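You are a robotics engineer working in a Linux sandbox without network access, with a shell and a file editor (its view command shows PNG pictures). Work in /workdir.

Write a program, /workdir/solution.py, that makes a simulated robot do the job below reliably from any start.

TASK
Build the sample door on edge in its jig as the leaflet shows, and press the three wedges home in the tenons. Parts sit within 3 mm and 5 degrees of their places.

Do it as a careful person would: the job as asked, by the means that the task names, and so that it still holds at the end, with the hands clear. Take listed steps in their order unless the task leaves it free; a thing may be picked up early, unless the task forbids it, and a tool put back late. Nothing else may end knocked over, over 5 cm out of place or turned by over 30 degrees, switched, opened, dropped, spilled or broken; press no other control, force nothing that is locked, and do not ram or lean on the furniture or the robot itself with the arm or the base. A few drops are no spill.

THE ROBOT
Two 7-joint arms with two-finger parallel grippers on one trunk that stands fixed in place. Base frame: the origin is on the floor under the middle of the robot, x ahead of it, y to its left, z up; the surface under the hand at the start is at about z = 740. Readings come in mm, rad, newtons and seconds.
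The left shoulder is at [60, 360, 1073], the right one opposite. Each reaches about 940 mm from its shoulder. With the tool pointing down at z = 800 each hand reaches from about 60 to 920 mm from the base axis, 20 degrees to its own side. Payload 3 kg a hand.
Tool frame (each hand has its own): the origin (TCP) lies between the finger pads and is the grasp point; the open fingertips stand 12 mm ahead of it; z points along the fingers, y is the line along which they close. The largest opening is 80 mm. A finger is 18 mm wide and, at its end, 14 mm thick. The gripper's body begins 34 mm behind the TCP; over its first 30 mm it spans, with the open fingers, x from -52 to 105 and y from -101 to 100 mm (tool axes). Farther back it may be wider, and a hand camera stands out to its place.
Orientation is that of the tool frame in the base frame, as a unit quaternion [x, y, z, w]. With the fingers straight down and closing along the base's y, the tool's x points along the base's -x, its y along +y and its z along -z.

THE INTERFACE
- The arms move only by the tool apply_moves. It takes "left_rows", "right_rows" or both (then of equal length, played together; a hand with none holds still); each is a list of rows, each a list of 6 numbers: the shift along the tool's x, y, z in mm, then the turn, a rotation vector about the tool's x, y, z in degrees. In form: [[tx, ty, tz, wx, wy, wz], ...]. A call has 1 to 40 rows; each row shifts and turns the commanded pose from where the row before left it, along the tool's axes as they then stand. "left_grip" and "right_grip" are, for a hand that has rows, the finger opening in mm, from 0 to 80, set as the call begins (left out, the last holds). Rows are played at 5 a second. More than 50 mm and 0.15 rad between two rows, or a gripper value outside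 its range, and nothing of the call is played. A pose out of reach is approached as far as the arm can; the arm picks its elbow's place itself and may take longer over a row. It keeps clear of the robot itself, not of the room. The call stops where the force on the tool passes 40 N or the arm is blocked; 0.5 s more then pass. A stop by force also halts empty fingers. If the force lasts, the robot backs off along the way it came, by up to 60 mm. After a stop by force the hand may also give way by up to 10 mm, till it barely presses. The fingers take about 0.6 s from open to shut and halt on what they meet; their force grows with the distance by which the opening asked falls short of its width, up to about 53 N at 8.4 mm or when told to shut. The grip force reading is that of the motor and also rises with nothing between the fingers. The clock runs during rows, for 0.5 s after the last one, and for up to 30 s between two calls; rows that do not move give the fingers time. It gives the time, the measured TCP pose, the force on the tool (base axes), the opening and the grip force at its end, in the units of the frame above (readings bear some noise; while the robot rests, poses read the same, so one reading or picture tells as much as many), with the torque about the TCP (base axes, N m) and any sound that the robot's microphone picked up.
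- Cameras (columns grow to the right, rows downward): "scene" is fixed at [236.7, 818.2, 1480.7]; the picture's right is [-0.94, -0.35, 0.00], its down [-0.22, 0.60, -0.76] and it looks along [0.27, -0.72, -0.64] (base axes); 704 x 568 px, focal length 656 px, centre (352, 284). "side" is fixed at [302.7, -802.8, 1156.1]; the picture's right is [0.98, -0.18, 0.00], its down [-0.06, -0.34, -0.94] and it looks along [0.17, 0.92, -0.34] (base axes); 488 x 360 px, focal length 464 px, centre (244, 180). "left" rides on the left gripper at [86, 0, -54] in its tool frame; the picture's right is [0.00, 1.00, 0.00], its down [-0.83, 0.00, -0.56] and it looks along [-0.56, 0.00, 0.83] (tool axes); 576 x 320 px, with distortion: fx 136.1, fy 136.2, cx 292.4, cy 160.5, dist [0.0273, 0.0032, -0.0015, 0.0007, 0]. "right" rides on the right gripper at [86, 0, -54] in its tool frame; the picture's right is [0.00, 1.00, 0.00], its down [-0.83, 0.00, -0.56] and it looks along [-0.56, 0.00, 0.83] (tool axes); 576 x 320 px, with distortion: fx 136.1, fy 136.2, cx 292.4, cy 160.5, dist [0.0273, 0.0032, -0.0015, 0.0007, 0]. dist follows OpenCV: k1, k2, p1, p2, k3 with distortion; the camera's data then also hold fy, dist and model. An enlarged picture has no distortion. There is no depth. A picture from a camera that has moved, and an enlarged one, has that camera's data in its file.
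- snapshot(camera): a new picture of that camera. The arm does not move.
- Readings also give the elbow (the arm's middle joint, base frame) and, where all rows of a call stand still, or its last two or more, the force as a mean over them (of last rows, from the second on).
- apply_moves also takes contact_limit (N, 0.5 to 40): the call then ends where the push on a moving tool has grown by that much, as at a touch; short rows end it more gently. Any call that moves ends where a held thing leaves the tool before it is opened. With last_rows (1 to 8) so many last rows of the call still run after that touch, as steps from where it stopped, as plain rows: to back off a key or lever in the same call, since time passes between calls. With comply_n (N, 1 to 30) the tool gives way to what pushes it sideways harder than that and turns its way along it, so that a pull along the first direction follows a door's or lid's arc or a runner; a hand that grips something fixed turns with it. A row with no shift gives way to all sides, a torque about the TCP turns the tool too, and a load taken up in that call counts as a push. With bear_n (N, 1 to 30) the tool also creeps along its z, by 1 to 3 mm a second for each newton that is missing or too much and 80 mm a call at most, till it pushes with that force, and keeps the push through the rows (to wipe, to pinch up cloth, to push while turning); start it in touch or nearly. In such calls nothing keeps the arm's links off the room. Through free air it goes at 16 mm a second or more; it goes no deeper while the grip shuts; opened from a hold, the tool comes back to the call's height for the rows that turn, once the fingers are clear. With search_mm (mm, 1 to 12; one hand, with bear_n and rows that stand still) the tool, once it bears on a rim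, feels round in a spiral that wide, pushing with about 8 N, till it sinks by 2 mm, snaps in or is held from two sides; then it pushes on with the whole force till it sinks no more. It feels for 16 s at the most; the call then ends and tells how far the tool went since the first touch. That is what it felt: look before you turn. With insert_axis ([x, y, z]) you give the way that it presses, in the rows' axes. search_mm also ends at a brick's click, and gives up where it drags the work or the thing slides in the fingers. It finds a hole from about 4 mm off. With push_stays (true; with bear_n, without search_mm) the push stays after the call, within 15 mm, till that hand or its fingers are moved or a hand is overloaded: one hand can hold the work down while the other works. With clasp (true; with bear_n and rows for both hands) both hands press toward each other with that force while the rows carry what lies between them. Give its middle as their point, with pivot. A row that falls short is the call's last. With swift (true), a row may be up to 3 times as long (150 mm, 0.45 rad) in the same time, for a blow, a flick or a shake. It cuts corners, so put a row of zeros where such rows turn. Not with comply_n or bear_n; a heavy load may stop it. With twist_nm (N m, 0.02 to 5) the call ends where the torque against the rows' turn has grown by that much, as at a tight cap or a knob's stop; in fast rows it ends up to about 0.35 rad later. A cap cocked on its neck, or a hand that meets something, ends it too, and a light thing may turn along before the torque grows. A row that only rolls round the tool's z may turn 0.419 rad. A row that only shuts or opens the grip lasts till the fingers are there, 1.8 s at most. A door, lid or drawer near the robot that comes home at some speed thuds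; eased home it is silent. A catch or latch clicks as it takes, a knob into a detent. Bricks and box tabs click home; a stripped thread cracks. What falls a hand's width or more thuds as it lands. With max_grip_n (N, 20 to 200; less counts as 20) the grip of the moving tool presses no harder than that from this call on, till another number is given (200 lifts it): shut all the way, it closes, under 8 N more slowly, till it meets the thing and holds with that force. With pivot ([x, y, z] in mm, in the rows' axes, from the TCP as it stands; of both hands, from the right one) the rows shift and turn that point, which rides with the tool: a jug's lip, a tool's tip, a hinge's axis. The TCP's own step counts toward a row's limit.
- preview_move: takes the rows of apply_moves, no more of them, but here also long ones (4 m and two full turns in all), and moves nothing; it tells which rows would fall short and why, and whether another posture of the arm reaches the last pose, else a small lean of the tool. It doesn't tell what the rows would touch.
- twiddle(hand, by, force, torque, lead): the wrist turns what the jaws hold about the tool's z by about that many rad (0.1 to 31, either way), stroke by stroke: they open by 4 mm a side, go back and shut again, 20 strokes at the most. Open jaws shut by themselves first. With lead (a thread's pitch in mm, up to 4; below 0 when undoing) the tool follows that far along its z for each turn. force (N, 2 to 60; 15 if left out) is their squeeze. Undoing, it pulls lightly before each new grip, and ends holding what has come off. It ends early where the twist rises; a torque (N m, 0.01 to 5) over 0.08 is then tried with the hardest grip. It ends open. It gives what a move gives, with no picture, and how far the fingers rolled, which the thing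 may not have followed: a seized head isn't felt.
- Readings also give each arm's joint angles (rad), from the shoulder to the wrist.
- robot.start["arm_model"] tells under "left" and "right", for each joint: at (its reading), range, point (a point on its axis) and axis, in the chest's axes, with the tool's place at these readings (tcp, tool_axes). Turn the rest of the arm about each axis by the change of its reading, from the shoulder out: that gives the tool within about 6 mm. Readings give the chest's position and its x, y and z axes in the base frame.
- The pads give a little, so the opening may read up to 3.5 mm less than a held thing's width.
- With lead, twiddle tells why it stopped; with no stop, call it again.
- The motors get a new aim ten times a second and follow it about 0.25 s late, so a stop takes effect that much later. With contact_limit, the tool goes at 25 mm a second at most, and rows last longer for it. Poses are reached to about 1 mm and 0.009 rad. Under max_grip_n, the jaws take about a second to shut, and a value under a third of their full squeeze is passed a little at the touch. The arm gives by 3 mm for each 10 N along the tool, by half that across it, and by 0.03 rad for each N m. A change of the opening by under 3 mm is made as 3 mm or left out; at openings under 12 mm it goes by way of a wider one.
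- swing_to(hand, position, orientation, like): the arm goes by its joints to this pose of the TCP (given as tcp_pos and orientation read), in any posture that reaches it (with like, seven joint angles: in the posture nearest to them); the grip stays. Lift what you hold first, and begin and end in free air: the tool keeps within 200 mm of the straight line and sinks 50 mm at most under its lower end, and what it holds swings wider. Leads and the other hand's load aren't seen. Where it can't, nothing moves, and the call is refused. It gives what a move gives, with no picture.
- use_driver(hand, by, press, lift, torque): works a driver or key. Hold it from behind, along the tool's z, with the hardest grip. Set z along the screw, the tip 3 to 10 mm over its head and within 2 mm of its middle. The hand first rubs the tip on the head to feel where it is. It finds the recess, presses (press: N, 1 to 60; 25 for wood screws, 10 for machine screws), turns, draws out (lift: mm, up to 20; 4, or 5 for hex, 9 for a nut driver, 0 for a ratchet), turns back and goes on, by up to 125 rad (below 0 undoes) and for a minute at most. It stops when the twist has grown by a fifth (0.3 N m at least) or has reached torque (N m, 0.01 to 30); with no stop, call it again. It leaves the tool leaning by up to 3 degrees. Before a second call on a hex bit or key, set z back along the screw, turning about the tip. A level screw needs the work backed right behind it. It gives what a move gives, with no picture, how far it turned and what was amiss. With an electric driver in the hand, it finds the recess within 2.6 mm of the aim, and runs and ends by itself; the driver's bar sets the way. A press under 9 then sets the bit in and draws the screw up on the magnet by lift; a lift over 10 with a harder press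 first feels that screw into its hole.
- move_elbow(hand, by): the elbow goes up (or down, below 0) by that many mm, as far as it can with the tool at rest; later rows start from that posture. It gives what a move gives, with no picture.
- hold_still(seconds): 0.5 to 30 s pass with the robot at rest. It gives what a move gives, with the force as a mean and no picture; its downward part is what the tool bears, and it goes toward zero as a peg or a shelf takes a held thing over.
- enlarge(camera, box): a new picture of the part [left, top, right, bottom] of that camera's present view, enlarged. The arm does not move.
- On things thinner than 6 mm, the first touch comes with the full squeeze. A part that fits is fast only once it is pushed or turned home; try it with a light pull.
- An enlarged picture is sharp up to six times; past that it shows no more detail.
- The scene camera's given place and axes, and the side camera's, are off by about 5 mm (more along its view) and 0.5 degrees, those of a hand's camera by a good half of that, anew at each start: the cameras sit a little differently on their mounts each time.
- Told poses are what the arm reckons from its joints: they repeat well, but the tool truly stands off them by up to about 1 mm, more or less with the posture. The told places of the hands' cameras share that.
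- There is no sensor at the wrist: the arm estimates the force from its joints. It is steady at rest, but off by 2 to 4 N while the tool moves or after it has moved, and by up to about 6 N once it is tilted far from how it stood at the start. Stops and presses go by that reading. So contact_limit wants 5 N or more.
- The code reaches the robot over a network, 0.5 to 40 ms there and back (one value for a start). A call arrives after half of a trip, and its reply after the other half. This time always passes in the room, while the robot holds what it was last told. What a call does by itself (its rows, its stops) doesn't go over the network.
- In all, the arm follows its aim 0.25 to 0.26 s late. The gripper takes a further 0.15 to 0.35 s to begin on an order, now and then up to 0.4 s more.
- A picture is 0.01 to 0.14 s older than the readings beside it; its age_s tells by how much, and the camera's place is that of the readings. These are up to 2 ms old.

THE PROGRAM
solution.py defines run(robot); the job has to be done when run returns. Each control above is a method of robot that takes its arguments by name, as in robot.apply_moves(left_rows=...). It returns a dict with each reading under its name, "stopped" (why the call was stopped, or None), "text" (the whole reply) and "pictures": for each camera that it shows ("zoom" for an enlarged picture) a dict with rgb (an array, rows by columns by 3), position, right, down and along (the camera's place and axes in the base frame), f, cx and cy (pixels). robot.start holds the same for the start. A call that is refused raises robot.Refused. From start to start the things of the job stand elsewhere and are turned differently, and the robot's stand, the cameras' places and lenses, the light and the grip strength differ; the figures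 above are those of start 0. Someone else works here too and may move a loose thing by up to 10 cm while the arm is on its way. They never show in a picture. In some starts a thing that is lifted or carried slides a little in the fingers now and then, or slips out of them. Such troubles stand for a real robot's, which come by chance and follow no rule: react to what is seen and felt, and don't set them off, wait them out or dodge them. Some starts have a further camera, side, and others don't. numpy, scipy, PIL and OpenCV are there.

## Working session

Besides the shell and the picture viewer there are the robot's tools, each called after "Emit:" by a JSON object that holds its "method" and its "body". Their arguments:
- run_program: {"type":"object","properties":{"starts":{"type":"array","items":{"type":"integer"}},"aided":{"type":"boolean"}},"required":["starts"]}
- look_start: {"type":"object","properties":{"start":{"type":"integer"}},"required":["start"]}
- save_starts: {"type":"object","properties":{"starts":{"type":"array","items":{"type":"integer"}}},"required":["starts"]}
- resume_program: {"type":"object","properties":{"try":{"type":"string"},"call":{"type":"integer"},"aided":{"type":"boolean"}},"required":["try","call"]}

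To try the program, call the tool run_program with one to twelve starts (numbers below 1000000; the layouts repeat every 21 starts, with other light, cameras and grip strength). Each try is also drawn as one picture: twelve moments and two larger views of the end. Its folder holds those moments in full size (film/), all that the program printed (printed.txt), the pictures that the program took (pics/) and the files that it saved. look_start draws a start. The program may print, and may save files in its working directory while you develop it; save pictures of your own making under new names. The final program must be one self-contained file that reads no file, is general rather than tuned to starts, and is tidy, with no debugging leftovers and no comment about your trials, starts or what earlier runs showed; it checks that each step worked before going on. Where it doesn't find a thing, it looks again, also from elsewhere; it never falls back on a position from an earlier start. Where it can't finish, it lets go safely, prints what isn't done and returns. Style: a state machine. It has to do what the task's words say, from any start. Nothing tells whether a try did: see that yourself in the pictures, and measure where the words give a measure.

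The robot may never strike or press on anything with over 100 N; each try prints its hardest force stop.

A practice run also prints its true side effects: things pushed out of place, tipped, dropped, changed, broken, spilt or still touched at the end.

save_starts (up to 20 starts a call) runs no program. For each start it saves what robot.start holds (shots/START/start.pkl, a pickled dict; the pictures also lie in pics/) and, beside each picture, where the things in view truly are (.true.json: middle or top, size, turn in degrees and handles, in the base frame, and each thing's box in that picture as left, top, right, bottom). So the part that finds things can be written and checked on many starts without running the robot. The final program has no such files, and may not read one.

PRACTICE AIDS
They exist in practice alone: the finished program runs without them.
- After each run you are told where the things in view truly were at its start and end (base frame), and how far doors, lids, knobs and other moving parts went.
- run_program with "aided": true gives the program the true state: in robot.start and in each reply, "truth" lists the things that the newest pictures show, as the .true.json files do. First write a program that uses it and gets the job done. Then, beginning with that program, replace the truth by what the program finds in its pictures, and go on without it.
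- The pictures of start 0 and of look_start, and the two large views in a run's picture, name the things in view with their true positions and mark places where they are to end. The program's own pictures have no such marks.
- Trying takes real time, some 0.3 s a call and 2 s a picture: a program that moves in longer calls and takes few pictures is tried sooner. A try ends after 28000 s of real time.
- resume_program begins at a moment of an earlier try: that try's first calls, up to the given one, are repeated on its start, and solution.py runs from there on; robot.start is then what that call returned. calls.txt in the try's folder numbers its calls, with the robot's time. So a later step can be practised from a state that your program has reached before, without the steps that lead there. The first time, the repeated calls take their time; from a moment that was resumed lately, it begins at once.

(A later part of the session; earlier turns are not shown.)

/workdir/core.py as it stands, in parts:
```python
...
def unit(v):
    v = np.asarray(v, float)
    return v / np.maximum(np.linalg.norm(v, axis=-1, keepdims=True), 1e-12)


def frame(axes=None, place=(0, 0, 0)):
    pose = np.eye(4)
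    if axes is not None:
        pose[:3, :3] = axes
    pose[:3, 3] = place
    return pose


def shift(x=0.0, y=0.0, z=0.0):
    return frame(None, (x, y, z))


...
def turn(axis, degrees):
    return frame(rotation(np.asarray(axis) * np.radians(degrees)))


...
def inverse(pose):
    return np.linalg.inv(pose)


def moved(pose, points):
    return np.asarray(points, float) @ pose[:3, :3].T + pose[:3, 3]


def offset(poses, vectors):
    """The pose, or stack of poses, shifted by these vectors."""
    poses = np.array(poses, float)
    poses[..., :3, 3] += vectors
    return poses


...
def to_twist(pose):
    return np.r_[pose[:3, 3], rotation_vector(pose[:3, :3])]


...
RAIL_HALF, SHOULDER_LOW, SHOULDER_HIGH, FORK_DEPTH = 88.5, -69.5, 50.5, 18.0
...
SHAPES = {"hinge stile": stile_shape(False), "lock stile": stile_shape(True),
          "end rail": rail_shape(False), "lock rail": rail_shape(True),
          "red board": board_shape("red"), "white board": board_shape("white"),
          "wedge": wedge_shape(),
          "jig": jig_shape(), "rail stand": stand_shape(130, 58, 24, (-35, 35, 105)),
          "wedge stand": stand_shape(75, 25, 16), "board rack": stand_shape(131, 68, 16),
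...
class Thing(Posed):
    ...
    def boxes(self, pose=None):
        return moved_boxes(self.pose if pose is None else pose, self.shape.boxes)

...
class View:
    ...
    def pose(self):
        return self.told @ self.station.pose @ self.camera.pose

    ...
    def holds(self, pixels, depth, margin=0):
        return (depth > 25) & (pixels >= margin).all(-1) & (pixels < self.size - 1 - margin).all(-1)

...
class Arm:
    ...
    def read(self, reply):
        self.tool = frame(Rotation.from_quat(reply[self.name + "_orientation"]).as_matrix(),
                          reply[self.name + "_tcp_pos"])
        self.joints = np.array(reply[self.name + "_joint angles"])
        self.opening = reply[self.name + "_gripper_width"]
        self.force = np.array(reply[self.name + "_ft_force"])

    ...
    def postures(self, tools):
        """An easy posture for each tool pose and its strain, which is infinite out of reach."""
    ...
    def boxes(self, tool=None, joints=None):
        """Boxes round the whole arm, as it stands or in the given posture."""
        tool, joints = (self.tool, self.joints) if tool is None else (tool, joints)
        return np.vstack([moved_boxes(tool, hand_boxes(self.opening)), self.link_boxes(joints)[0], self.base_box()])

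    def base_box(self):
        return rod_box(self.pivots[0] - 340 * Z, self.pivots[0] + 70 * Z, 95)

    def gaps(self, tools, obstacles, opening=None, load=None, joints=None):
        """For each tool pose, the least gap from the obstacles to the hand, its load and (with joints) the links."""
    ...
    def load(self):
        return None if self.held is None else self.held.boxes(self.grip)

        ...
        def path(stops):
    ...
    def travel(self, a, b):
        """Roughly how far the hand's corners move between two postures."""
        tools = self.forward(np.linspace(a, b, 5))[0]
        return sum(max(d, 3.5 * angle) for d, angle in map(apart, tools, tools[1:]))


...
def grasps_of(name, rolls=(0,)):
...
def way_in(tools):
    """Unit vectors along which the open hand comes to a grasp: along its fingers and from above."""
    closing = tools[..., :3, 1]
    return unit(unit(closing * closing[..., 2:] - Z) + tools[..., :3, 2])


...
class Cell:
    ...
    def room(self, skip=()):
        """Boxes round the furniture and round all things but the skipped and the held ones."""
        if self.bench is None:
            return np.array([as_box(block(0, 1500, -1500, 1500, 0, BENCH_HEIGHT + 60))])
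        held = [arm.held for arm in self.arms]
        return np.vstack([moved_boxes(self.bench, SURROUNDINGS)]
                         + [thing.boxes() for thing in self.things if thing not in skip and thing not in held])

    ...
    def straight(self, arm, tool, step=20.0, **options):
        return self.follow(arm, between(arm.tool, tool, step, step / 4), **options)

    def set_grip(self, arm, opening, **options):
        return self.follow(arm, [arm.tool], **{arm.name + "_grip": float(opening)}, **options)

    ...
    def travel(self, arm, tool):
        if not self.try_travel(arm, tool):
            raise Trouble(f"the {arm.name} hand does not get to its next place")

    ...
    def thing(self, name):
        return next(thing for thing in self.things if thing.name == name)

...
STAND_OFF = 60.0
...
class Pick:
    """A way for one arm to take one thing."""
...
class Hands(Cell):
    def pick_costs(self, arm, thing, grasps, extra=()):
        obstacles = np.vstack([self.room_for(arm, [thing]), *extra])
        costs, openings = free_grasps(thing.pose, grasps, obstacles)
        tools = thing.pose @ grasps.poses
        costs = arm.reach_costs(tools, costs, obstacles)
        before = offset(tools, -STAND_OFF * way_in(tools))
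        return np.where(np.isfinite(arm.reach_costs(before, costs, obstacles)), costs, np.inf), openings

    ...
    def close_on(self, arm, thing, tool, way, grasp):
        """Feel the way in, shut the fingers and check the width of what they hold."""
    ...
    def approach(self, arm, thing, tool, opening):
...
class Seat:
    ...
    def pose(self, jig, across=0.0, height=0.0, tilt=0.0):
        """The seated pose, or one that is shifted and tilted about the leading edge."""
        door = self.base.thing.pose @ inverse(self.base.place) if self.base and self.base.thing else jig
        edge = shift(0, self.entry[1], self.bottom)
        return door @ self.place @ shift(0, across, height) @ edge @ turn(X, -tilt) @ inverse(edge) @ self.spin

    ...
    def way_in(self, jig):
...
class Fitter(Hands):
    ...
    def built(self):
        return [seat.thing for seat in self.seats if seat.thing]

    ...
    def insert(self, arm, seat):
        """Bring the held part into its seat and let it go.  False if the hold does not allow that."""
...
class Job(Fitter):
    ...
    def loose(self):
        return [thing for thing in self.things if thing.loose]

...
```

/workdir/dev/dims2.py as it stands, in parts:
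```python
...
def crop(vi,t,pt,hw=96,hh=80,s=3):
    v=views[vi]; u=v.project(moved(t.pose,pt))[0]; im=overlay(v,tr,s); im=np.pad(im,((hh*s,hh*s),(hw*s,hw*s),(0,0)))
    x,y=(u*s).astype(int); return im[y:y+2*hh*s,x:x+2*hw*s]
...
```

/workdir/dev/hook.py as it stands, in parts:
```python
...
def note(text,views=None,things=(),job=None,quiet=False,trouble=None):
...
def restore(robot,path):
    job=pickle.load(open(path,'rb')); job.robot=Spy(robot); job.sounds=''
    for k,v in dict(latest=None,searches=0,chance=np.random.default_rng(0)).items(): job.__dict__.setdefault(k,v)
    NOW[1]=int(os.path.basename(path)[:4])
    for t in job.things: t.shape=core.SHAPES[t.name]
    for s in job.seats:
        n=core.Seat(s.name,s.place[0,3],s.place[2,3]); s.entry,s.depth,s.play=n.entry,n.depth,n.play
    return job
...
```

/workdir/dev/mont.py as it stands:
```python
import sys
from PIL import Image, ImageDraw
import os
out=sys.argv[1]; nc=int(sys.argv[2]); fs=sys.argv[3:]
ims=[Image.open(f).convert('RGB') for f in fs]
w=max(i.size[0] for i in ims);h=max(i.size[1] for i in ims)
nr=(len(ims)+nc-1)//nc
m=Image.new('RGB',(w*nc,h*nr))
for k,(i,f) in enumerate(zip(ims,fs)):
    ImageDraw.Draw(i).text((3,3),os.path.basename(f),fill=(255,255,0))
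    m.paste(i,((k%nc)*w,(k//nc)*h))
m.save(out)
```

```bash
cd /workdir && ls runs/037_start40/film runs/037_start40/pics | head -30; python dev/mont.py /tmp/m.png 1 runs/037_start40/ov/001.jpg runs/037_start40/ov/002.jpg; python -c "
from PIL import Image
print(Image.open('/tmp/m.png').size)"; cat src/20_models.py
```

```text
runs/037_start40/film:
00_0s.png
01_50s.png
02_103s.png
03_166s.png
04_244s.png
05_383s.png
06_546s.png
07_838s.png
08_982s.png
09_1149s.png
10_1426s.png
11_1668s.png

runs/037_start40/pics:
000_left.json
000_left.png
000_right.json
000_right.png
000_scene.json
000_scene.png
000_side.json
000_side.png
008_zoom.json
008_zoom.png
009_zoom.json
009_zoom.png
010_zoom.json
010_zoom.png
011_zoom.json
(1152, 640)

# ---------------------------------------------------------------- the kit, the bench and the hand
# A part's x runs along the door, its y through the door and its z upward, as it sits when built.

PITCH, SLOT, GROOVE = 132.0, 4.9, 6.0       # between rails; half width and depth of the grooves
JIG_FLOOR, STILE_HALF = 8.0, 18.0
RAIL_HALF, SHOULDER_LOW, SHOULDER_HIGH, FORK_DEPTH = 88.5, -69.5, 50.5, 18.0
BOARD_HALF, WEDGE_HALF = 21.7, 19.0
STILES, RAILS = ("hinge stile", "lock stile"), ("lock rail", "end rail")


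def family(name):
    return name.split()[-1]


def jig_shape():
    walls = mirrored(mirrored([block(45, 180, 11.5, 40, JIG_FLOOR, 26)], 1)
                     + [block(160.7, 180, -11.5, 11.5, JIG_FLOOR, 26)], 0)
    pieces = [block(-180, 180, -40, 40, 0, JIG_FLOOR)] + walls
    return Shape(pieces, "grey", [as_box(piece) for piece in pieces], spacing=7)


def stand_shape(half_x, half_y, height, slots=()):
    rims = [[(x + a * 5, b * 11.6, height), (x + c * 5, d * 11.6, height)] for x in slots
            for a, b, c, d in ((-1, -1, 1, -1), (1, -1, 1, 1), (1, 1, -1, 1), (-1, 1, -1, -1))]
    return Shape([block(-half_x, half_x, -half_y, half_y, 0, height)], "grey", lines=rims, spacing=7)


def stile_shape(through):
    """The hinge stile is grooved on top; the lock stile underneath, and its mortises go through."""
    low, high = (GROOVE - 18, 18) if through else (-18, 18 - GROOVE)
    core = [block(11.5, PITCH - 11.5, -SLOT, SLOT, low, high),
            block(PITCH + 11.5, 144.4, -SLOT, SLOT, low, high), block(144.4, 160, -SLOT, SLOT, -18, 18)]
    floor = [] if through else [block(-160, 160, -SLOT, SLOT, -18, -3)]
    cheeks = mirrored([block(-160, 160, SLOT, 11, -18, 18)], 1)
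    return Shape(cheeks + mirrored(core, 0) + floor, "wood", spacing=7)


def rail_shape(both_grooves):
    """An end rail is grooved on its +x side, the lock rail on both sides."""
    root = RAIL_HALF - FORK_DEPTH
    pieces = mirrored([block(-18, 18, SLOT, 11, SHOULDER_LOW, SHOULDER_HIGH)], 1) + [
        block(-18 + GROOVE * both_grooves, 18 - GROOVE, -SLOT, SLOT, SHOULDER_LOW, SHOULDER_HIGH),
        loft((SHOULDER_LOW, -11, 11, 4.5), (-85.5, -11, 11, 4.5), (-RAIL_HALF, -9.2, 9.2, 4.5)),
        block(-11, 11, -4.5, 4.5, SHOULDER_HIGH, root)]
    pieces += mirrored([loft((root, 2.2, 11, 4.5), (84.6, 4.2, 11, 4.5), (RAIL_HALF, 4.75, 9, 4.5))], 0)
    boxes = [as_box(block(-18, 18, -11, 11, SHOULDER_LOW, SHOULDER_HIGH)),
             as_box(block(-11, 11, -4.5, 4.5, -RAIL_HALF, RAIL_HALF))]
    return Shape(pieces, "wood", boxes)


def board_shape(colour):
    """A box with all its edges bevelled."""
    core = block(-51.2, 51.2, -2.3, 2.3, 2.2 - BOARD_HALF, BOARD_HALF - 2.2)
    return Shape([np.vstack([core + 2.2 * np.sign(core) * axis for axis in (X, Y, Z)])], colour)


def wedge_shape():
    return Shape([loft((-WEDGE_HALF, -2.2, 2.2, 3.6), (-17.7, -2.5, 2.5, 4.3), (17.4, -6.85, 6.85, 4.3),
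                       (WEDGE_HALF, -6.25, 6.25, 3.8))], "brown", spacing=3)


def leaflet_shape():
    """The leaning sheet and its prop; the origin is the middle of its foot, x leads away from the reader."""
    run, rise, depth, half = 151.0, 265.0, 193.0, 210.0
    sheet = np.array([(x + dx, y, z) for x, z in ((0, 0), (run, rise)) for dx in (0, 1) for y in (-half, half)])
    lean = turn(Y, np.degrees(np.arctan2(run, rise)))
    boxes = [as_box(block(0, 12, -half, half, 0, np.hypot(run, rise)), lean),
             as_box(block(20, depth, -half, half, 0, 4)),
             as_box(block(run - 60, depth - 25, -half, half, 0, 110)),
             as_box(block(run - 20, run + 35, -half, half, 110, 220))]
    return Shape([sheet], "white", boxes, spacing=10)


SHAPES = {"hinge stile": stile_shape(False), "lock stile": stile_shape(True),
          "end rail": rail_shape(False), "lock rail": rail_shape(True),
          "red board": board_shape("red"), "white board": board_shape("white"),
          "wedge": wedge_shape(),
          "jig": jig_shape(), "rail stand": stand_shape(130, 58, 24, (-35, 35, 105)),
          "wedge stand": stand_shape(75, 25, 16), "board rack": stand_shape(131, 68, 16),
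          "leaflet": leaflet_shape()}

# The fixtures are screwed to the bench.  Its frame lies under the jig's middle, x across the jig.
BENCH_HEIGHT = 740.0
FIXTURES = {"jig": turn(Z, 90), "rail stand": shift(-45, 290), "wedge stand": shift(-40, 405),
            "board rack": shift(-45, -300)}
BENCH_TOP = block(-255, 345, -1500, 480, -40, 0)
SURROUNDINGS = np.array([as_box(BENCH_TOP), as_box(block(375, 500, -1500, 1500, -700, 1500)),
                         as_box(block(-255, 345, -1500, -530, 0, 35)),
                         as_box(block(110, 345, -1500, -640, 0, 280)),
                         as_box(block(-255, 500, 720, 1500, -700, 1500))])
WORK_AREA = block(-345, 375, -530, 560, 0, 0)
RACK_SLOTS = [shift(44 * i - 110, 0, 5 + BOARD_HALF) @ turn(Z, 90) for i in range(6)]
WEDGE_SLOTS = [shift(48 * i - 48, 0, 4 + WEDGE_HALF) @ turn(Z, 90) for i in range(3)]

# The hand in its tool frame: body, flange, wrist, side box, camera and the camera's stalk.
HAND_BODY = np.array([as_box(block(-21, 21, -103, 103, -110, -34)), as_box(block(-33, 33, -33, 33, -110, -91)),
                      as_box(block(-46, 46, -103, 103, -155, -109)), as_box(block(-50, 50, -50, 50, -295, -155)),
                      as_box(block(-54, -27, -17, 17, -85, -45)),
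                      as_box(block(-13.5, 13.5, -14, 14, -14, 13), shift(92.5, 0, -66) @ turn(Y, -34)),
                      rod_box(np.array([85.0, 0, -72]), np.array([25.0, 0, -99]), 7)])
FINGERS = np.array([as_box(piece) for piece in mirrored(
    [block(-9.3, 9.3, 0, 14.7, -6, 12), block(-10, 10, 7, 20, -16, -6), block(-11, 11, 10, 26.5, -34, -16)], 1)])


def hand_boxes(opening):
    """Boxes round the hand at that opening; for several openings, a stack of such sets."""
    boxes = np.tile(np.vstack([FINGERS, HAND_BODY]), (*np.shape(opening), 1, 1))
    boxes[..., :len(FINGERS), 1] += np.multiply.outer(opening, np.sign(FINGERS[:, 1]) / 2)
    return boxes
```

View /tmp/m.png

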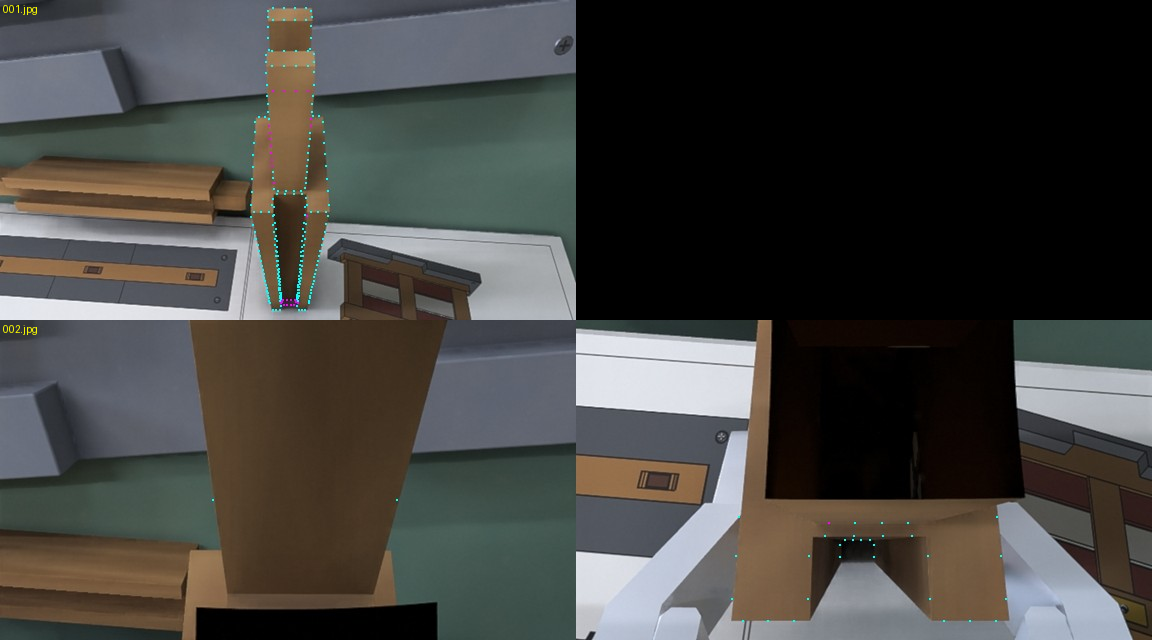

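```bash
cd /workdir && cat > /tmp/pierce.py <<'E'
import sys,pickle,glob,json
sys.path.insert(0,'/workdir')
import numpy as np, core
from core import *
np.set_printoptions(precision=1,suppress=True,linewidth=200)
seen=set()
for f in sorted(glob.glob('/workdir/runs/0[23]*_start*/st/*.pkl')):
    st=int(f.split('_start')[1].split('/')[0]); n=int(f.split('/')[-1][:4])
    if st%21 in seen or not 45<n<125: continue
    try: j=pickle.load(open(f,'rb'))
    except Exception as e: continue
    if len(j.things)<10 or j.built(): continue
    seen.add(st%21)
    L=j.thing('leaflet').pose@turn(Y,np.degrees(np.arctan2(151,265)))
    out=[]
    for t in j.things:
        if t.shape.colour=='wood':
            p=moved(inverse(L)@t.pose,t.shape.corners); p=p[np.abs(p[:,1])<215]
            if len(p) and p[:,0].max()>-15: out.append(f'{t.name} depth {p[:,0].max():.1f} at {p[p[:,0].argmax()][1:]} z {t.pose[2,3]:.0f}')
    print(st%21,st,n,out)
print(sorted(set(range(21))-seen))
E
OMP_NUM_THREADS=1 python /tmp/pierce.py | sort -n; python - <<'E'
from PIL import Image
a=Image.open('/workdir/runs/037_start40/film/00_0s.png'); print(a.size)
b=Image.open('/workdir/runs/037_start40/film/02_103s.png')
w,h=a.size
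c=Image.new('RGB',(1500,700))
c.paste(a.crop((int(w*.5),int(h*.3),w,int(h*.85))).resize((750,700),Image.LANCZOS),(0,0))
c.paste(b.crop((int(w*.2),int(h*.0),int(w*.7),int(h*.55))).resize((750,700),Image.LANCZOS),(750,0))
c.save('/tmp/m.png')
E
```

```text
0 0 55 []
[12, 13, 20]
1 22 53 []
2 23 46 ['end rail depth -2.4 at [211.1  -4.9] z 751']
3 24 57 []
4 4 46 ['end rail depth 9.3 at [114.5   0.8] z 757']
5 5 47 ['end rail depth -14.0 at [140.4 -14.3] z 755', 'lock rail depth -2.2 at [47.4 -5.9] z 751']
6 27 54 []
7 28 57 ['end rail depth 113.5 at [202.3  60.9] z 751']
8 29 54 []
9 30 57 []
10 31 47 ['lock rail depth -5.6 at [165.3  -2.3] z 751']
11 32 57 []
14 35 56 []
15 36 57 []
16 37 55 []
17 38 56 []
18 39 56 []
19 40 54 ['end rail depth -9.9 at [ -1.4 -10.1] z 757', 'lock rail depth 18.7 at [40.  62.7] z 818']
(640, 400)
```

View /tmp/m.png

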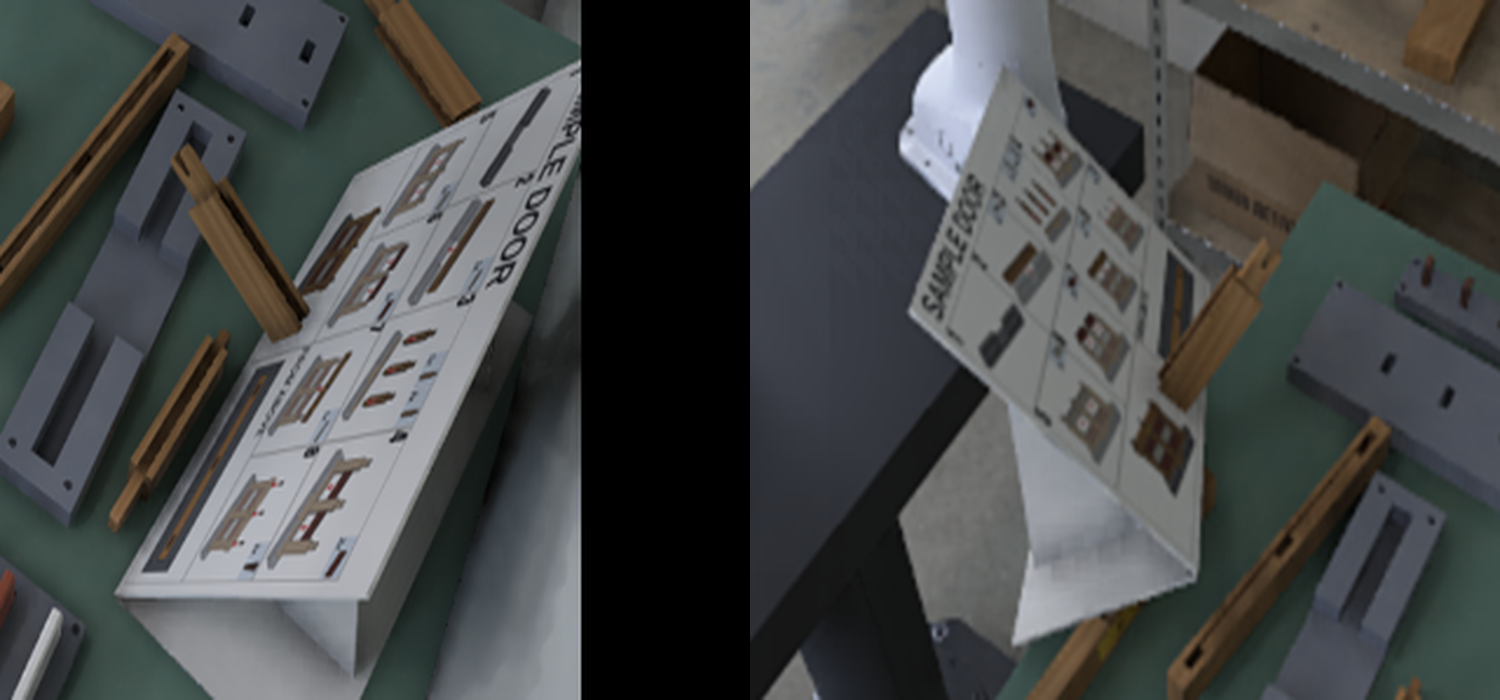

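```bash
cd /workdir; cat src/40_arm.py | sed -n 1,110p; cat src/55_grasps.py; ls runs/037_start40/st | head -4; sed -n 55,75p runs/037_start40/calls.txt | cut -c1-200
```

```text
# ---------------------------------------------------------------- arms

DOWN = frame(np.diag([-1.0, 1.0, -1.0]))
READY = np.array([0.0, 0.0, 0.0, 2.1, 0.0, 1.0, 0.0])


class Trouble(Exception):
    """A step did not go as planned."""


class Lost(Trouble):
    """A thing is not where it was thought to be."""


def rotation_errors(wanted, actual):
    return Rotation.from_matrix(wanted @ actual.transpose(0, 2, 1)).as_rotvec()


class Arm:
    """One arm: its kinematics, its latest readings and what it holds."""

    def __init__(self, name, start):
        self.name, self.side = name, 1 if name == "left" else -1
        model = start["arm_model"][name]
        chest = frame(np.transpose(start["chest axes"]), start["chest position"])
        self.zero, (self.low, self.high) = np.array(model["at"]), np.transpose(model["range"])
        self.pivots, self.axes = moved(chest, model["point"]), unit(model["axis"]) @ chest[:3, :3].T
        self.tool_zero = chest @ frame(Rotation.from_matrix(np.transpose(model["tool_axes"])).as_matrix(),
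                                       model["tcp"])
        self.read(start)
        picture = start["pictures"][name]
        axes = Rotation.from_matrix(np.column_stack([picture["right"], picture["down"], picture["along"]]))
        self.mount = inverse(frame(self.tool_zero[:3, :3], self.tool[:3, 3])) @ frame(
            axes.as_matrix(), picture["position"])
        self.camera = Camera(name, picture)
        self.rest = shift(300, 450 * self.side, BENCH_HEIGHT + 390) @ DOWN
        self.rest_joints = self.postures(self.rest)[0]
        self.held, self.grip = None, None       # the held thing and its pose in the tool frame

    def read(self, reply):
        self.tool = frame(Rotation.from_quat(reply[self.name + "_orientation"]).as_matrix(),
                          reply[self.name + "_tcp_pos"])
        self.joints = np.array(reply[self.name + "_joint angles"])
        self.opening = reply[self.name + "_gripper_width"]
        self.force = np.array(reply[self.name + "_ft_force"])

    def forward(self, joints):
        """For rows of joint angles: tool poses, and each joint's pivot and axis."""
        joints = np.atleast_2d(joints)
        axes, place = np.eye(3)[None], np.zeros((1, 3))
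        pivots, directions = np.empty((2, len(joints), 7, 3))
        for i, (pivot, axis) in enumerate(zip(self.pivots, self.axes)):
            pivots[:, i], directions[:, i] = axes @ pivot + place, axes @ axis
            angle, cross = (joints[:, i] - self.zero[i])[:, None, None], np.cross(np.eye(3), axis)
            axes = axes @ (np.eye(3) + np.sin(angle) * cross + (1 - np.cos(angle)) * (cross @ cross))
            place = pivots[:, i] - axes @ pivot
        tools = np.tile(np.eye(4), (len(joints), 1, 1))
        tools[:, :3, :3], tools[:, :3, 3] = axes @ self.tool_zero[:3, :3], axes @ self.tool_zero[:3, 3] + place
        return tools, pivots, directions

    def solve(self, tools, joints, rounds=25):
        """Joint angles for the tool poses, from the given ones on, and which poses were reached."""
        tools = np.reshape(tools, (-1, 4, 4))
        joints = np.array(np.broadcast_to(joints, (len(tools), 7)))
        for count in range(rounds + 1):
            now, pivots, axes = self.forward(joints)
            error = np.hstack([(tools[:, :3, 3] - now[:, :3, 3]) / 300,
                               rotation_errors(tools[:, :3, :3], now[:, :3, :3])])
            size = np.linalg.norm(error, axis=1, keepdims=True)
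            if count == rounds:
                return joints, size[:, 0] < 0.004
            rates = np.concatenate([np.cross(axes, now[:, None, :3, 3] - pivots) / 300, axes], axis=2)
            ease = (READY - joints) * (0.15, 0, 0.15, 0, 0.05, 0, 0) * (count < rounds - 4)
            rest = error * np.minimum(1, 0.6 / np.maximum(size, 1e-9)) - (ease[:, None] @ rates)[:, 0]
            square = rates.transpose(0, 2, 1) @ rates + 0.004 * np.eye(6)
            joints = np.clip(joints + ease + (rates @ np.linalg.solve(square, rest[..., None]))[..., 0],
                             self.low, self.high)

    def postures(self, tools):
        """An easy posture for each tool pose and its strain, which is infinite out of reach."""
        tools = np.reshape(tools, (-1, 4, 4))
        seeds = np.tile(READY, (len(tools), 1))
        wrist = tools[:, :3, 3] - 200 * tools[:, :3, 2] - self.pivots[0]
        seeds[:, 0] = np.arctan2(wrist[:, 1], wrist[:, 0]) * np.sign(self.axes[0, 2])
        now, _, axes = self.forward(seeds)
        spin = Rotation.from_matrix(tools[:, :3, :3] @ now[:, :3, :3].transpose(0, 2, 1)).as_quat()
        roll = 2 * np.arctan2((spin[:, :3] * axes[:, 6]).sum(1), spin[:, 3])
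        middle = (self.low[6] + self.high[6]) / 2
        seeds[:, 6] = np.clip((roll - middle + np.pi) % (2 * np.pi) - np.pi + middle, self.low[6], self.high[6])
        joints, reached = self.solve(tools, seeds)
        return joints, np.where(reached, self.strain(joints), np.inf)

    def reach_costs(self, tools, costs, obstacles):
        """The costs with the strain of each pose added; infinite out of reach or where a link is blocked."""
        costs, free = np.array(costs, float), np.flatnonzero(np.isfinite(costs))
        if len(free):
            joints, strain = self.postures(tools[free])
            costs[free] += np.where(least_gaps(self.link_boxes(joints)[:, 1:], obstacles) > 5, strain, np.inf)
        return costs

    def strain(self, joints):
        """Grows as joints near their ends or the elbow nears the stretch."""
        room = np.minimum(joints - self.low, self.high - joints)
        room[:, 3] = np.minimum(room[:, 3], joints[:, 3] - 0.55)
        cost = (np.maximum(0.5 - room, 0) ** 2).sum(1) * 12 + 0.15 * joints[:, 4] ** 2
        return np.where(room.min(1) > 0.1, cost, np.inf)

    def link_boxes(self, joints):
        """For rows of joint angles, boxes round the upper arm, the forearm and the wrist."""

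# ---------------------------------------------------------------- grasps

# Where the fingers may pinch each family of parts: closing axis, width, places.
STILE_SITES = [(x, 0, 0) for x in (0, -20, 20, -45, 45, -70, 70, -95, 95, -115, 115, -148, 148)]
RAIL_SITES = [(0, 0, z) for z in (-57, -35, -10, 15, 38)]
TENON_SITES = [(0, 0, 64), (0, 0, -80)]     # no edge of a pad may lie along the fork's root, where it can catch
SITES = {"stile": [(Y, 22, STILE_SITES + [(x, 0, 9) for x, _, _ in STILE_SITES]), (Z, 36, STILE_SITES)],
         "rail": [(X, 36, RAIL_SITES), (Y, 22, RAIL_SITES), (Y, 9, TENON_SITES), (X, 22, TENON_SITES)],
         "board": [(Y, 9, [(x, 0, z) for x in (0, -8, 8, -16, 16, -24, 24, -40, 40) for z in (-13, 13)]),
                   (Z, 43.4, [(x, 0, 0) for x in (0, -20, 20, -40, 40)])],
         "wedge": [(Y, 8.6, [(0, 0, z) for z in (13, 8, 0, -11)]), (X, 13.9, [(0, 0, 11)])]}
PAD = np.array([(x, 0, z) for x in np.linspace(-7.5, 7.5, 5) for z in np.linspace(-3.5, 10.5, 5)])
PAD_MIDDLE = 3.5
SIGHT = unit((-86, 0, 54 + PAD_MIDDLE))     # from the hand's camera to the pads


def along_z(poses, distance):
    return offset(poses, poses[..., :3, 2] * distance)


class Grasps:
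    """Tool poses in a part's frame before and after the fingers shut, widths, and costs for weak holds.

    The two poses differ where the hand comes rolled, so that the fingers turn the part to lie flat on them.
    """

    def __init__(self, poses, holds, widths, costs):
        self.poses, self.holds, self.widths, self.costs = poses, holds, widths, costs

    def __getitem__(self, index):
        return Grasps(self.poses[index], self.holds[index], self.widths[index], self.costs[index])


def pad_shares(shape, poses, axis, width):
    """How much of the worse pad lies on the part."""
    points, closing = posed_points(poses, PAD), poses[:, None, :3, 1]
    shares = []
    for side in (1, -1):
        way = (side * width / 2 - points @ axis) / (closing @ axis)
        inside = shape.outside((points + way[..., None] * closing).reshape(-1, 3)) < 0
        shares.append(inside.reshape(len(poses), -1).mean(1))
    return np.min(shares, axis=0)


@functools.cache
def grasps_of(name, rolls=(0,)):
    shape, sets = SHAPES[name], []
    for (axis, width, places), roll in itertools.product(SITES[family(name)], rolls):
        across = np.roll(axis, 1)
        turns = np.array([frame(np.column_stack([np.cross(side * axis, across), side * axis, across])) @ turn(Y, angle)
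                          @ shift(z=-PAD_MIDDLE - back) for side in (1, -1) for angle in range(0, 360, 15)
                          for back in ((0, 3.5, 7) if roll == 0 else (0, 2, 4, 6, 8))])
        holds, poses = (np.vstack([shift(*place) @ turn(shape.length_axis, angle) @ turns for place in places])
                        for angle in (0, roll))
        share = pad_shares(shape, poses, axis, width - (2.0 if shape.colour == "wood" else 6.0))
        boxes = moved_boxes(holds, hand_boxes(width + 6))
        good = ((share > 0.23) & (least_gaps(boxes[:, :len(FINGERS)], shape.boxes) > 0.9)
                & (least_gaps(boxes[:, len(FINGERS):], shape.boxes) > 4))
        lever = np.linalg.norm(holds[:, :3, 3], axis=1) * (0.016 if family(name) == "stile" else 0.006)
        costs = lever ** 2 + 2.5 * (1 - share) ** 2 + abs(roll) / 10
        if name == "wedge":     # seen end on, it shows too little to tell how it is held
            costs += 200 * np.maximum(np.abs(holds[:, 2, :3] @ SIGHT) - 0.8, 0) ** 2
        sets.append((poses[good], holds[good], np.full(good.sum(), width + 0.3 * abs(roll)), costs[good]))
    return Grasps(*map(np.concatenate, zip(*sets)))


def way_in(tools):
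    """Unit vectors along which the open hand comes to a grasp: along its fingers and from above."""
    closing = tools[..., :3, 1]
    return unit(unit(closing * closing[..., 2:] - Z) + tools[..., :3, 2])


def free_grasps(pose, grasps, obstacles):
    """For each grasp of a part that lies in that pose: its cost, infinite if blocked, and the opening to come with."""
    tools = pose @ grasps.poses
    costs, openings = np.full(len(tools), np.inf), np.zeros(len(tools))
    left = np.flatnonzero(tools[:, 2, 2] < -0.1)
    for play, need, cost in ((13, 4, 0), (7, 3, 0.5), (3.5, 1.5, 1.5), (1.2, 0.4, 4)):
        opening = np.minimum(grasps.widths[left] + 2 * play, 80)
        boxes = moved_boxes(tools[left], hand_boxes(opening))
        body = least_gaps(boxes[:, len(FINGERS):], obstacles, 15)
        fingers = least_gaps(boxes[:, :len(FINGERS)], obstacles, 5)
        free = (body > 3) & (fingers > min(need, 1.5))
        for back in (15, 35, 60):
            before = offset(tools[left[free]], -back * way_in(tools[left[free]]))
            free[free] = least_gaps(moved_boxes(before, hand_boxes(opening[free])), obstacles, 5) > need
        costs[left[free]] = (cost + 0.1 * (15 - body) + 0.1 * (5 - fingers))[free]
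        openings[left[free]] = opening[free]
        left = left[~free & (body > 3)]
    return costs + grasps.costs + 1.5 * (1 + tools[:, 2, 2]), openings
0000.pkl
0054.pkl
0054fetch.pkl
0067.pkl
55 50.1 s preview_move
56 53.0 s apply_moves
57 54.1 s apply_moves
58 54.2 s preview_move
59 58.9 s apply_moves
60 59.9 s apply_moves
61 59.9 s enlarge
62 62.9 s apply_moves
63 64.2 s apply_moves
64 65.9 s apply_moves
65 67.1 s apply_moves
66 67.1 s enlarge
67 67.1 s enlarge
68 69.5 s preview_move
69 73.8 s apply_moves
70 75.8 s move_elbow
71 76.5 s apply_moves
72 77.5 s apply_moves
73 78.6 s apply_moves
74 79.7 s apply_moves
75 81.4 s apply_moves
```

```bash
cd /workdir && cat > dev/exp_pull.py <<'E'
from hook import *
from core import *
def plan(j,spots):
    A,B=j.arms; rail=max(j.loose(),key=lambda t:t.pose[2,3]); leaf=j.thing('leaflet')
    g=grasps_of(rail.name); g=g[np.flatnonzero((g.holds[:,2,3]>30)&(g.widths==22))]
    c,o=j.pick_costs(A,rail,g); i=c.argmin(); pick=Pick(c[i],A,rail,g[i],o[i]); tool=rail.pose@g.poses[i]
    note(f'pick {c[i]} {g.poses[i][:3,3]} z {tool[:3,2]} y {tool[:3,1]} x {tool[:3,0]}')
    L=leaf.pose@turn(Y,np.degrees(np.arctan2(151,265))); root=moved(inverse(L)@rail.pose,(0,0,SHOULDER_LOW)); note(f'root {root}')
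    hand=A.boxes(tool,A.postures(tool)[0][0]); room=np.vstack([j.room([leaf]),hand,B.base_box()])
    R=Rotation.random(6000,random_state=0).as_matrix(); R=R[R[:,:,2]@L[:3,0]>0.6]
    for u,v in spots:
        p=moved(L,(0,root[1]+u,root[2]+v)); tools=np.array([frame(r,p)@shift(z=-12) for r in R])
        tools=offset(tools,-L[:3,0]*(np.abs(R[:,:,0]@L[:3,0])*9.3+np.abs(R[:,:,1]@L[:3,0])*14.7)[:,None])
        jt,st=B.postures(tools); gap=B.gaps(tools,room,0,None,jt); gl=B.gaps(offset(tools,-L[:3,0]*5),leaf.boxes(),0,None,jt)
        cost=np.where((gap>12)&(gl>3),st+2*(1-R[:,:,2]@L[:3,0])-np.minimum(gap,40)/40,np.inf)
        note(f'spot {u} {v} cost {cost.min():.2f} gap {gap[cost.argmin()]:.0f} z {tools[cost.argmin()][:3,2]} maxgap {gap[np.isfinite(st)].max(initial=-99)}')
        if np.isfinite(cost.min()): return pick,tools[cost.argmin()],L,root
def run(robot):
    j=restore(robot,'/workdir/runs/037_start40/st/0054.pkl'); A,B=j.arms
    pick,press,L,root=plan(j,[(-40,0),(-50,0),(-60,0),(-80,0),(-100,0),(-120,0)]); n=L[:3,0]; rail=pick.thing
    tool=rail.pose@pick.grasp.poses
    j.approach(A,rail,offset(tool,-STAND_OFF*way_in(tool)),pick.opening); tool=rail.pose@pick.grasp.poses
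    j.close_on(A,rail,tool,way_in(tool),pick.grasp)
    j.set_grip(B,0); j.travel(B,offset(press,-50*n)); j.straight(B,offset(press,-10*n))
    a0,fa,fb=A.tool,A.force,B.force
    def show(t):
        note(f'{t} A {to_twist(inverse(a0)@A.tool)*[1,1,1,57,57,57]} f {A.force-fa} open {A.opening} B {(B.tool-press)[:3,3]@n:.1f} f {B.force-fb}')
    show('start')
    for k in range(-6,60,3):
        s=j.straight(B,offset(press,k*n),3); show(f'{k} {s}')
        if k%12==6 or s: robot.enlarge(camera='scene',box=SC)
        if s: break
    j.straight(B,offset(press,-40*n)); show('back'); robot.enlarge(camera='scene',box=SC)
SC=[150,120,500,400]
if __name__=='__main__':
    j=pickle.load(open('/workdir/runs/037_start40/st/0054.pkl','rb'))
    for t in j.things: t.shape=SHAPES[t.name]
    plan(j,[(-40,0),(-50,0),(-60,0),(-80,0),(-100,0),(-120,0)]); plan(j,[(-50,100),(-100,100),(-150,100)])
E
mkdir -p /tmp/w && cd /tmp/w && OMP_NUM_THREADS=1 PYTHONPATH=/workdir/dev python /workdir/dev/exp_pull.py; cat log.txt; cat /workdir/runs/037_start40/pics/000_scene.json
```

```text
{"position": [823.3, -442.2, 1594.2], "right": [0.8492, 0.5281, 0.0], "down": [0.4431, -0.7125, -0.5441], "along": [-0.2873, 0.4621, -0.839], "f": 629.2, "cx": 352.0, "cy": 284.0, "age_s": 0.114}Traceback (most recent call last):
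  File "/workdir/dev/exp_pull.py", line 1, in <module>
    from hook import *
  File "/workdir/dev/hook.py", line 3, in <module>
    import numpy as np,cv2
ModuleNotFoundError: No module named 'cv2'
cat: log.txt: No such file or directory
```

View /workdir/runs/037_start40/pics/000_side.png

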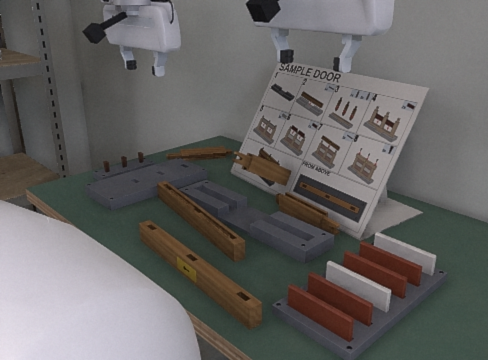

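```bash
cd /tmp/w && OMP_NUM_THREADS=1 python /workdir/dev/exp_pull.py; cat log.txt; python - <<'E'
import json,numpy as np
c=json.load(open('/workdir/runs/037_start40/pics/000_side.json'));p=np.array([790,112,795.])-c['position'];print(c['cx']+c['f']*p@c['right']/(p@c['along']),c['cy']+c['f']*p@c['down']/(p@c['along']))
c=json.load(open('/workdir/runs/037_start40/pics/000_scene.json'));p=np.array([790,112,795.])-c['position'];print(c['cx']+c['f']*p@c['right']/(p@c['along']),c['cy']+c['f']*p@c['down']/(p@c['along']))
E
```

```text
[0 0s r0 c1] pick 0.060733677338425156 [ 3.03  0.   39.75] z [-0.01 -0.06 -1.  ] y [-0.09 -0.99  0.06] x [ 1.   -0.09 -0.  ]
[0 0s r0 c1] root [-0.4  27.69 45.71]
[0 0s r1 c1] spot -40 0 cost inf gap -61 z [ 0.72 -0.24 -0.66] maxgap -14.315068469793617
[0 0s r1 c2] spot -50 0 cost inf gap -59 z [ 0.72 -0.24 -0.66] maxgap -13.482948776949332
[0 0s r2 c2] spot -60 0 cost inf gap -58 z [ 0.72 -0.24 -0.66] maxgap -6.90742302403936
[0 0s r2 c3] spot -80 0 cost inf gap -58 z [ 0.72 -0.24 -0.66] maxgap -1.740256124396268
[0 0s r3 c3] spot -100 0 cost inf gap -56 z [ 0.72 -0.24 -0.66] maxgap 3.746350302862197
[0 0s r3 c3] spot -120 0 cost inf gap -53 z [ 0.72 -0.24 -0.66] maxgap 14.045883388058613
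[0 0s r3 c3] pick 0.060733677338425156 [ 3.03  0.   39.75] z [-0.01 -0.06 -1.  ] y [-0.09 -0.99  0.06] x [ 1.   -0.09 -0.  ]
[0 0s r3 c3] root [-0.4  27.69 45.71]
[0 0s r4 c4] spot -50 100 cost inf gap -88 z [ 0.72 -0.24 -0.66] maxgap 3.8404159464742116
[0 0s r4 c4] spot -100 100 cost 0.58 gap 14 z [ 0.74  0.4  -0.54] maxgap 32.09461923261645
281.19880981343135 176.87891358996015
529.6955705706902 300.95131022683375
```

```bash
cd /tmp/w && sed -i 's/g=g\[np.flatnonzero((g.holds\[:,2,3\]>30)&(g.widths==22))\]/g=g[np.flatnonzero((g.holds[:,2,3]>30)\&(g.holds[:,2,2]<-0.85))]/; s/SC=\[150,120,500,400\]/SC=[430,220,630,380]/' /workdir/dev/exp_pull.py && OMP_NUM_THREADS=1 python /workdir/dev/exp_pull.py; cat log.txt
```

```text
[0 0s r0 c1] pick 0.38688721058649883 [ 1.75  0.   67.03] z [ 0.49 -0.1  -0.87] y [-0.09 -0.99  0.06] x [ 0.87 -0.04  0.5 ]
[0 0s r0 c1] root [-0.4  27.69 45.71]
[0 0s r1 c1] spot -40 0 cost inf gap -93 z [ 0.72 -0.24 -0.66] maxgap -8.620631861547125
[0 0s r1 c1] spot -50 0 cost inf gap -90 z [ 0.72 -0.24 -0.66] maxgap -13.598997050038266
[0 0s r1 c2] spot -60 0 cost inf gap -85 z [ 0.72 -0.24 -0.66] maxgap -10.621911763604295
[0 0s r2 c2] spot -80 0 cost inf gap -85 z [ 0.72 -0.24 -0.66] maxgap 4.303284591810723
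[0 0s r2 c3] spot -100 0 cost 0.32 gap 16 z [ 0.22  0.23 -0.95] maxgap 17.75436265810316
[0 0s r2 c3] pick 0.38688721058649883 [ 1.75  0.   67.03] z [ 0.49 -0.1  -0.87] y [-0.09 -0.99  0.06] x [ 0.87 -0.04  0.5 ]
[0 0s r2 c3] root [-0.4  27.69 45.71]
[0 0s r2 c3] spot -50 100 cost 1.32 gap 23 z [ 0.25  0.41 -0.88] maxgap 22.611638568612406
```

```bash
cd /workdir && python - <<'E'
s=open('dev/exp_pull.py').read()
s=s.replace("""    for k in range(-6,60,3):
        s=j.straight(B,offset(press,k*n),3); show(f'{k} {s}')
        if k%12==6 or s: robot.enlarge(camera='scene',box=SC)
""","""    j.straight(B,offset(press,2*n),3); show('touch'); d=unit(press[:3,3]-A.tool[:3,3]); p0=B.tool
    for k in range(3,60,3):
        s=j.straight(B,offset(p0,k*d),3); show(f'{k} {s}')
        if k%12==6 or s: robot.enlarge(camera='scene',box=SC)
""").replace("[(-40,0),(-50,0),(-60,0),(-80,0),(-100,0),(-120,0)]); n=","[(-100,0),(-120,0)]); n=")
open('dev/exp_pull.py','w').write(s)
E
cat > solution.py <<'F'
import sys
sys.path.insert(0,'/workdir/dev')
from exp_pull import run
F
```

```text
(no output)
```

Emit:
{"method": "resume_program", "body": {"try": "037_start40", "call": 54}}

```text
start 40: the program crashed; ended at 48 s after 11 calls; force stops 0; side effects: door rail is still touched; picture: runs/038_start40/film.png
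truly, at the start (base frame, mm): hinge stile middle [572.0, 132.0, 758.0], turned -100.0 degrees; lock stile middle [456.0, -8.0, 758.0], turned -95.0 degrees; end rail middle [740.0, -7.0, 758.0], turned 147.0 degrees; lock rail middle [743.0, 112.0, 818.0], turned -179.0 degrees; end rail middle [819.0, 432.0, 751.0], turned -120.0 degrees; red door board middle [501.0, -230.0, 767.0], turned -90.0 degrees; red door board middle [633.0, -230.0, 767.0], turned -90.0 degrees; white door board middle [589.0, -230.0, 767.0], turned -90.0 degrees; white door board middle [721.0, -230.0, 767.0], turned -90.0 degrees; red door board middle [545.0, -230.0, 767.0], turned -90.0 degrees; red door board middle [677.0, -230.0, 767.0], turned -90.0 degrees; tenon wedge middle [568.0, 475.0, 763.0], turned -90.0 degrees; tenon wedge middle [616.0, 475.0, 763.0], turned -90.0 degrees; tenon wedge middle [664.0, 475.0, 763.0], turned -90.0 degrees; leaflet middle [872.0, 68.0, 873.0], turned -97.0 degrees
truly, at the end (base frame, mm): hinge stile middle [572.0, 132.0, 758.0], turned -100.0 degrees; lock stile middle [456.0, -8.0, 758.0], turned -95.0 degrees; end rail middle [740.0, -7.0, 758.0], turned 147.0 degrees; lock rail middle [743.0, 111.0, 818.0], turned -179.0 degrees; end rail middle [819.0, 432.0, 751.0], turned -120.0 degrees; red door board middle [501.0, -230.0, 767.0], turned -90.0 degrees; red door board middle [633.0, -230.0, 767.0], turned -90.0 degrees; white door board middle [589.0, -230.0, 767.0], turned -90.0 degrees; white door board middle [721.0, -230.0, 767.0], turned -90.0 degrees; red door board middle [545.0, -230.0, 767.0], turned -90.0 degrees; red door board middle [677.0, -230.0, 767.0], turned -90.0 degrees; tenon wedge middle [568.0, 475.0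, 763.0], turned -90.0 degrees; tenon wedge middle [616.0, 475.0, 763.0], turned -90.0 degrees; tenon wedge middle [664.0, 475.0, 763.0], turned -90.0 degrees; leaflet middle [872.0, 67.0, 873.0], turned -97.0 degrees
Traceback (most recent call last):
  File "/workdir/dev/exp_pull.py", line 24, in run
    j.set_grip(B,0); j.travel(B,offset(press,-50*n)); j.straight(B,offset(press,-10*n))
                     ~~~~~~~~^^^^^^^^^^^^^^^^^^^^^^^
  File "/workdir/core.py", line 1421, in travel
    raise Trouble(f"the {arm.name} hand does not get to its next place")
core.Trouble: the right hand does not get to its next place
```

```bash
cd /workdir && python - <<'E'
s=open('dev/exp_pull.py').read()
s=s.replace("j.travel(B,offset(press,-50*n))","pre=offset(press,(0,-60,70))@shift(z=-20); j.travel(B,pre)").replace("j.straight(B,offset(press,-40*n)); show('back')","j.straight(B,offset(press,-10*n)); show('back')")
open('dev/exp_pull.py','w').write(s)
E
cat runs/038_start40/log.txt
```

```text
[54 0s r23 c1] pick 0.38688721058649883 [ 1.75  0.   67.03] z [ 0.49 -0.1  -0.87] y [-0.09 -0.99  0.06] x [ 0.87 -0.04  0.5 ]
[54 0s r23 c1] root [-0.4  27.69 45.71]
[54 0s r24 c1] spot -100 0 cost 0.32 gap 16 z [ 0.22  0.23 -0.95] maxgap 17.75436265810316
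[62 42s r33 c1] confirm lock rail q 0.85 moved [0.6 0.2] #ov/001
[65 48s r38 c1] no way for right
```

Emit:
{"method": "resume_program", "body": {"try": "037_start40", "call": 54}}

```text
start 40: the program ran to its end; ended at 71 s after 37 calls; force stops 1, the hardest at 45 N; side effects: door rail is still touched; picture: runs/039_start40/film.png
truly, at the start (base frame, mm): hinge stile middle [572.0, 132.0, 758.0], turned -100.0 degrees; lock stile middle [456.0, -8.0, 758.0], turned -95.0 degrees; end rail middle [740.0, -7.0, 758.0], turned 147.0 degrees; lock rail middle [743.0, 112.0, 818.0], turned -179.0 degrees; end rail middle [819.0, 432.0, 751.0], turned -120.0 degrees; red door board middle [501.0, -230.0, 767.0], turned -90.0 degrees; red door board middle [633.0, -230.0, 767.0], turned -90.0 degrees; white door board middle [589.0, -230.0, 767.0], turned -90.0 degrees; white door board middle [721.0, -230.0, 767.0], turned -90.0 degrees; red door board middle [545.0, -230.0, 767.0], turned -90.0 degrees; red door board middle [677.0, -230.0, 767.0], turned -90.0 degrees; tenon wedge middle [568.0, 475.0, 763.0], turned -90.0 degrees; tenon wedge middle [616.0, 475.0, 763.0], turned -90.0 degrees; tenon wedge middle [664.0, 475.0, 763.0], turned -90.0 degrees; leaflet middle [872.0, 68.0, 873.0], turned -97.0 degrees
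truly, at the end (base frame, mm): hinge stile middle [572.0, 132.0, 758.0], turned -100.0 degrees; lock stile middle [456.0, -8.0, 758.0], turned -95.0 degrees; end rail middle [740.0, -7.0, 758.0], turned 147.0 degrees; lock rail middle [750.0, 121.0, 818.0], turned -179.0 degrees; end rail middle [819.0, 432.0, 751.0], turned -120.0 degrees; red door board middle [501.0, -230.0, 767.0], turned -90.0 degrees; red door board middle [633.0, -230.0, 767.0], turned -90.0 degrees; white door board middle [589.0, -230.0, 767.0], turned -90.0 degrees; white door board middle [721.0, -230.0, 767.0], turned -90.0 degrees; red door board middle [545.0, -230.0, 767.0], turned -90.0 degrees; red door board middle [677.0, -230.0, 767.0], turned -90.0 degrees; tenon wedge middle [568.0, 475.0, 763.0], turned -90.0 degrees; tenon wedge middle [616.0, 475.0, 763.0], turned -90.0 degrees; tenon wedge middle [664.0, 475.0, 763.0], turned -90.0 degrees; leaflet middle [882.0, 91.0, 874.0], turned -91.0 degrees
```

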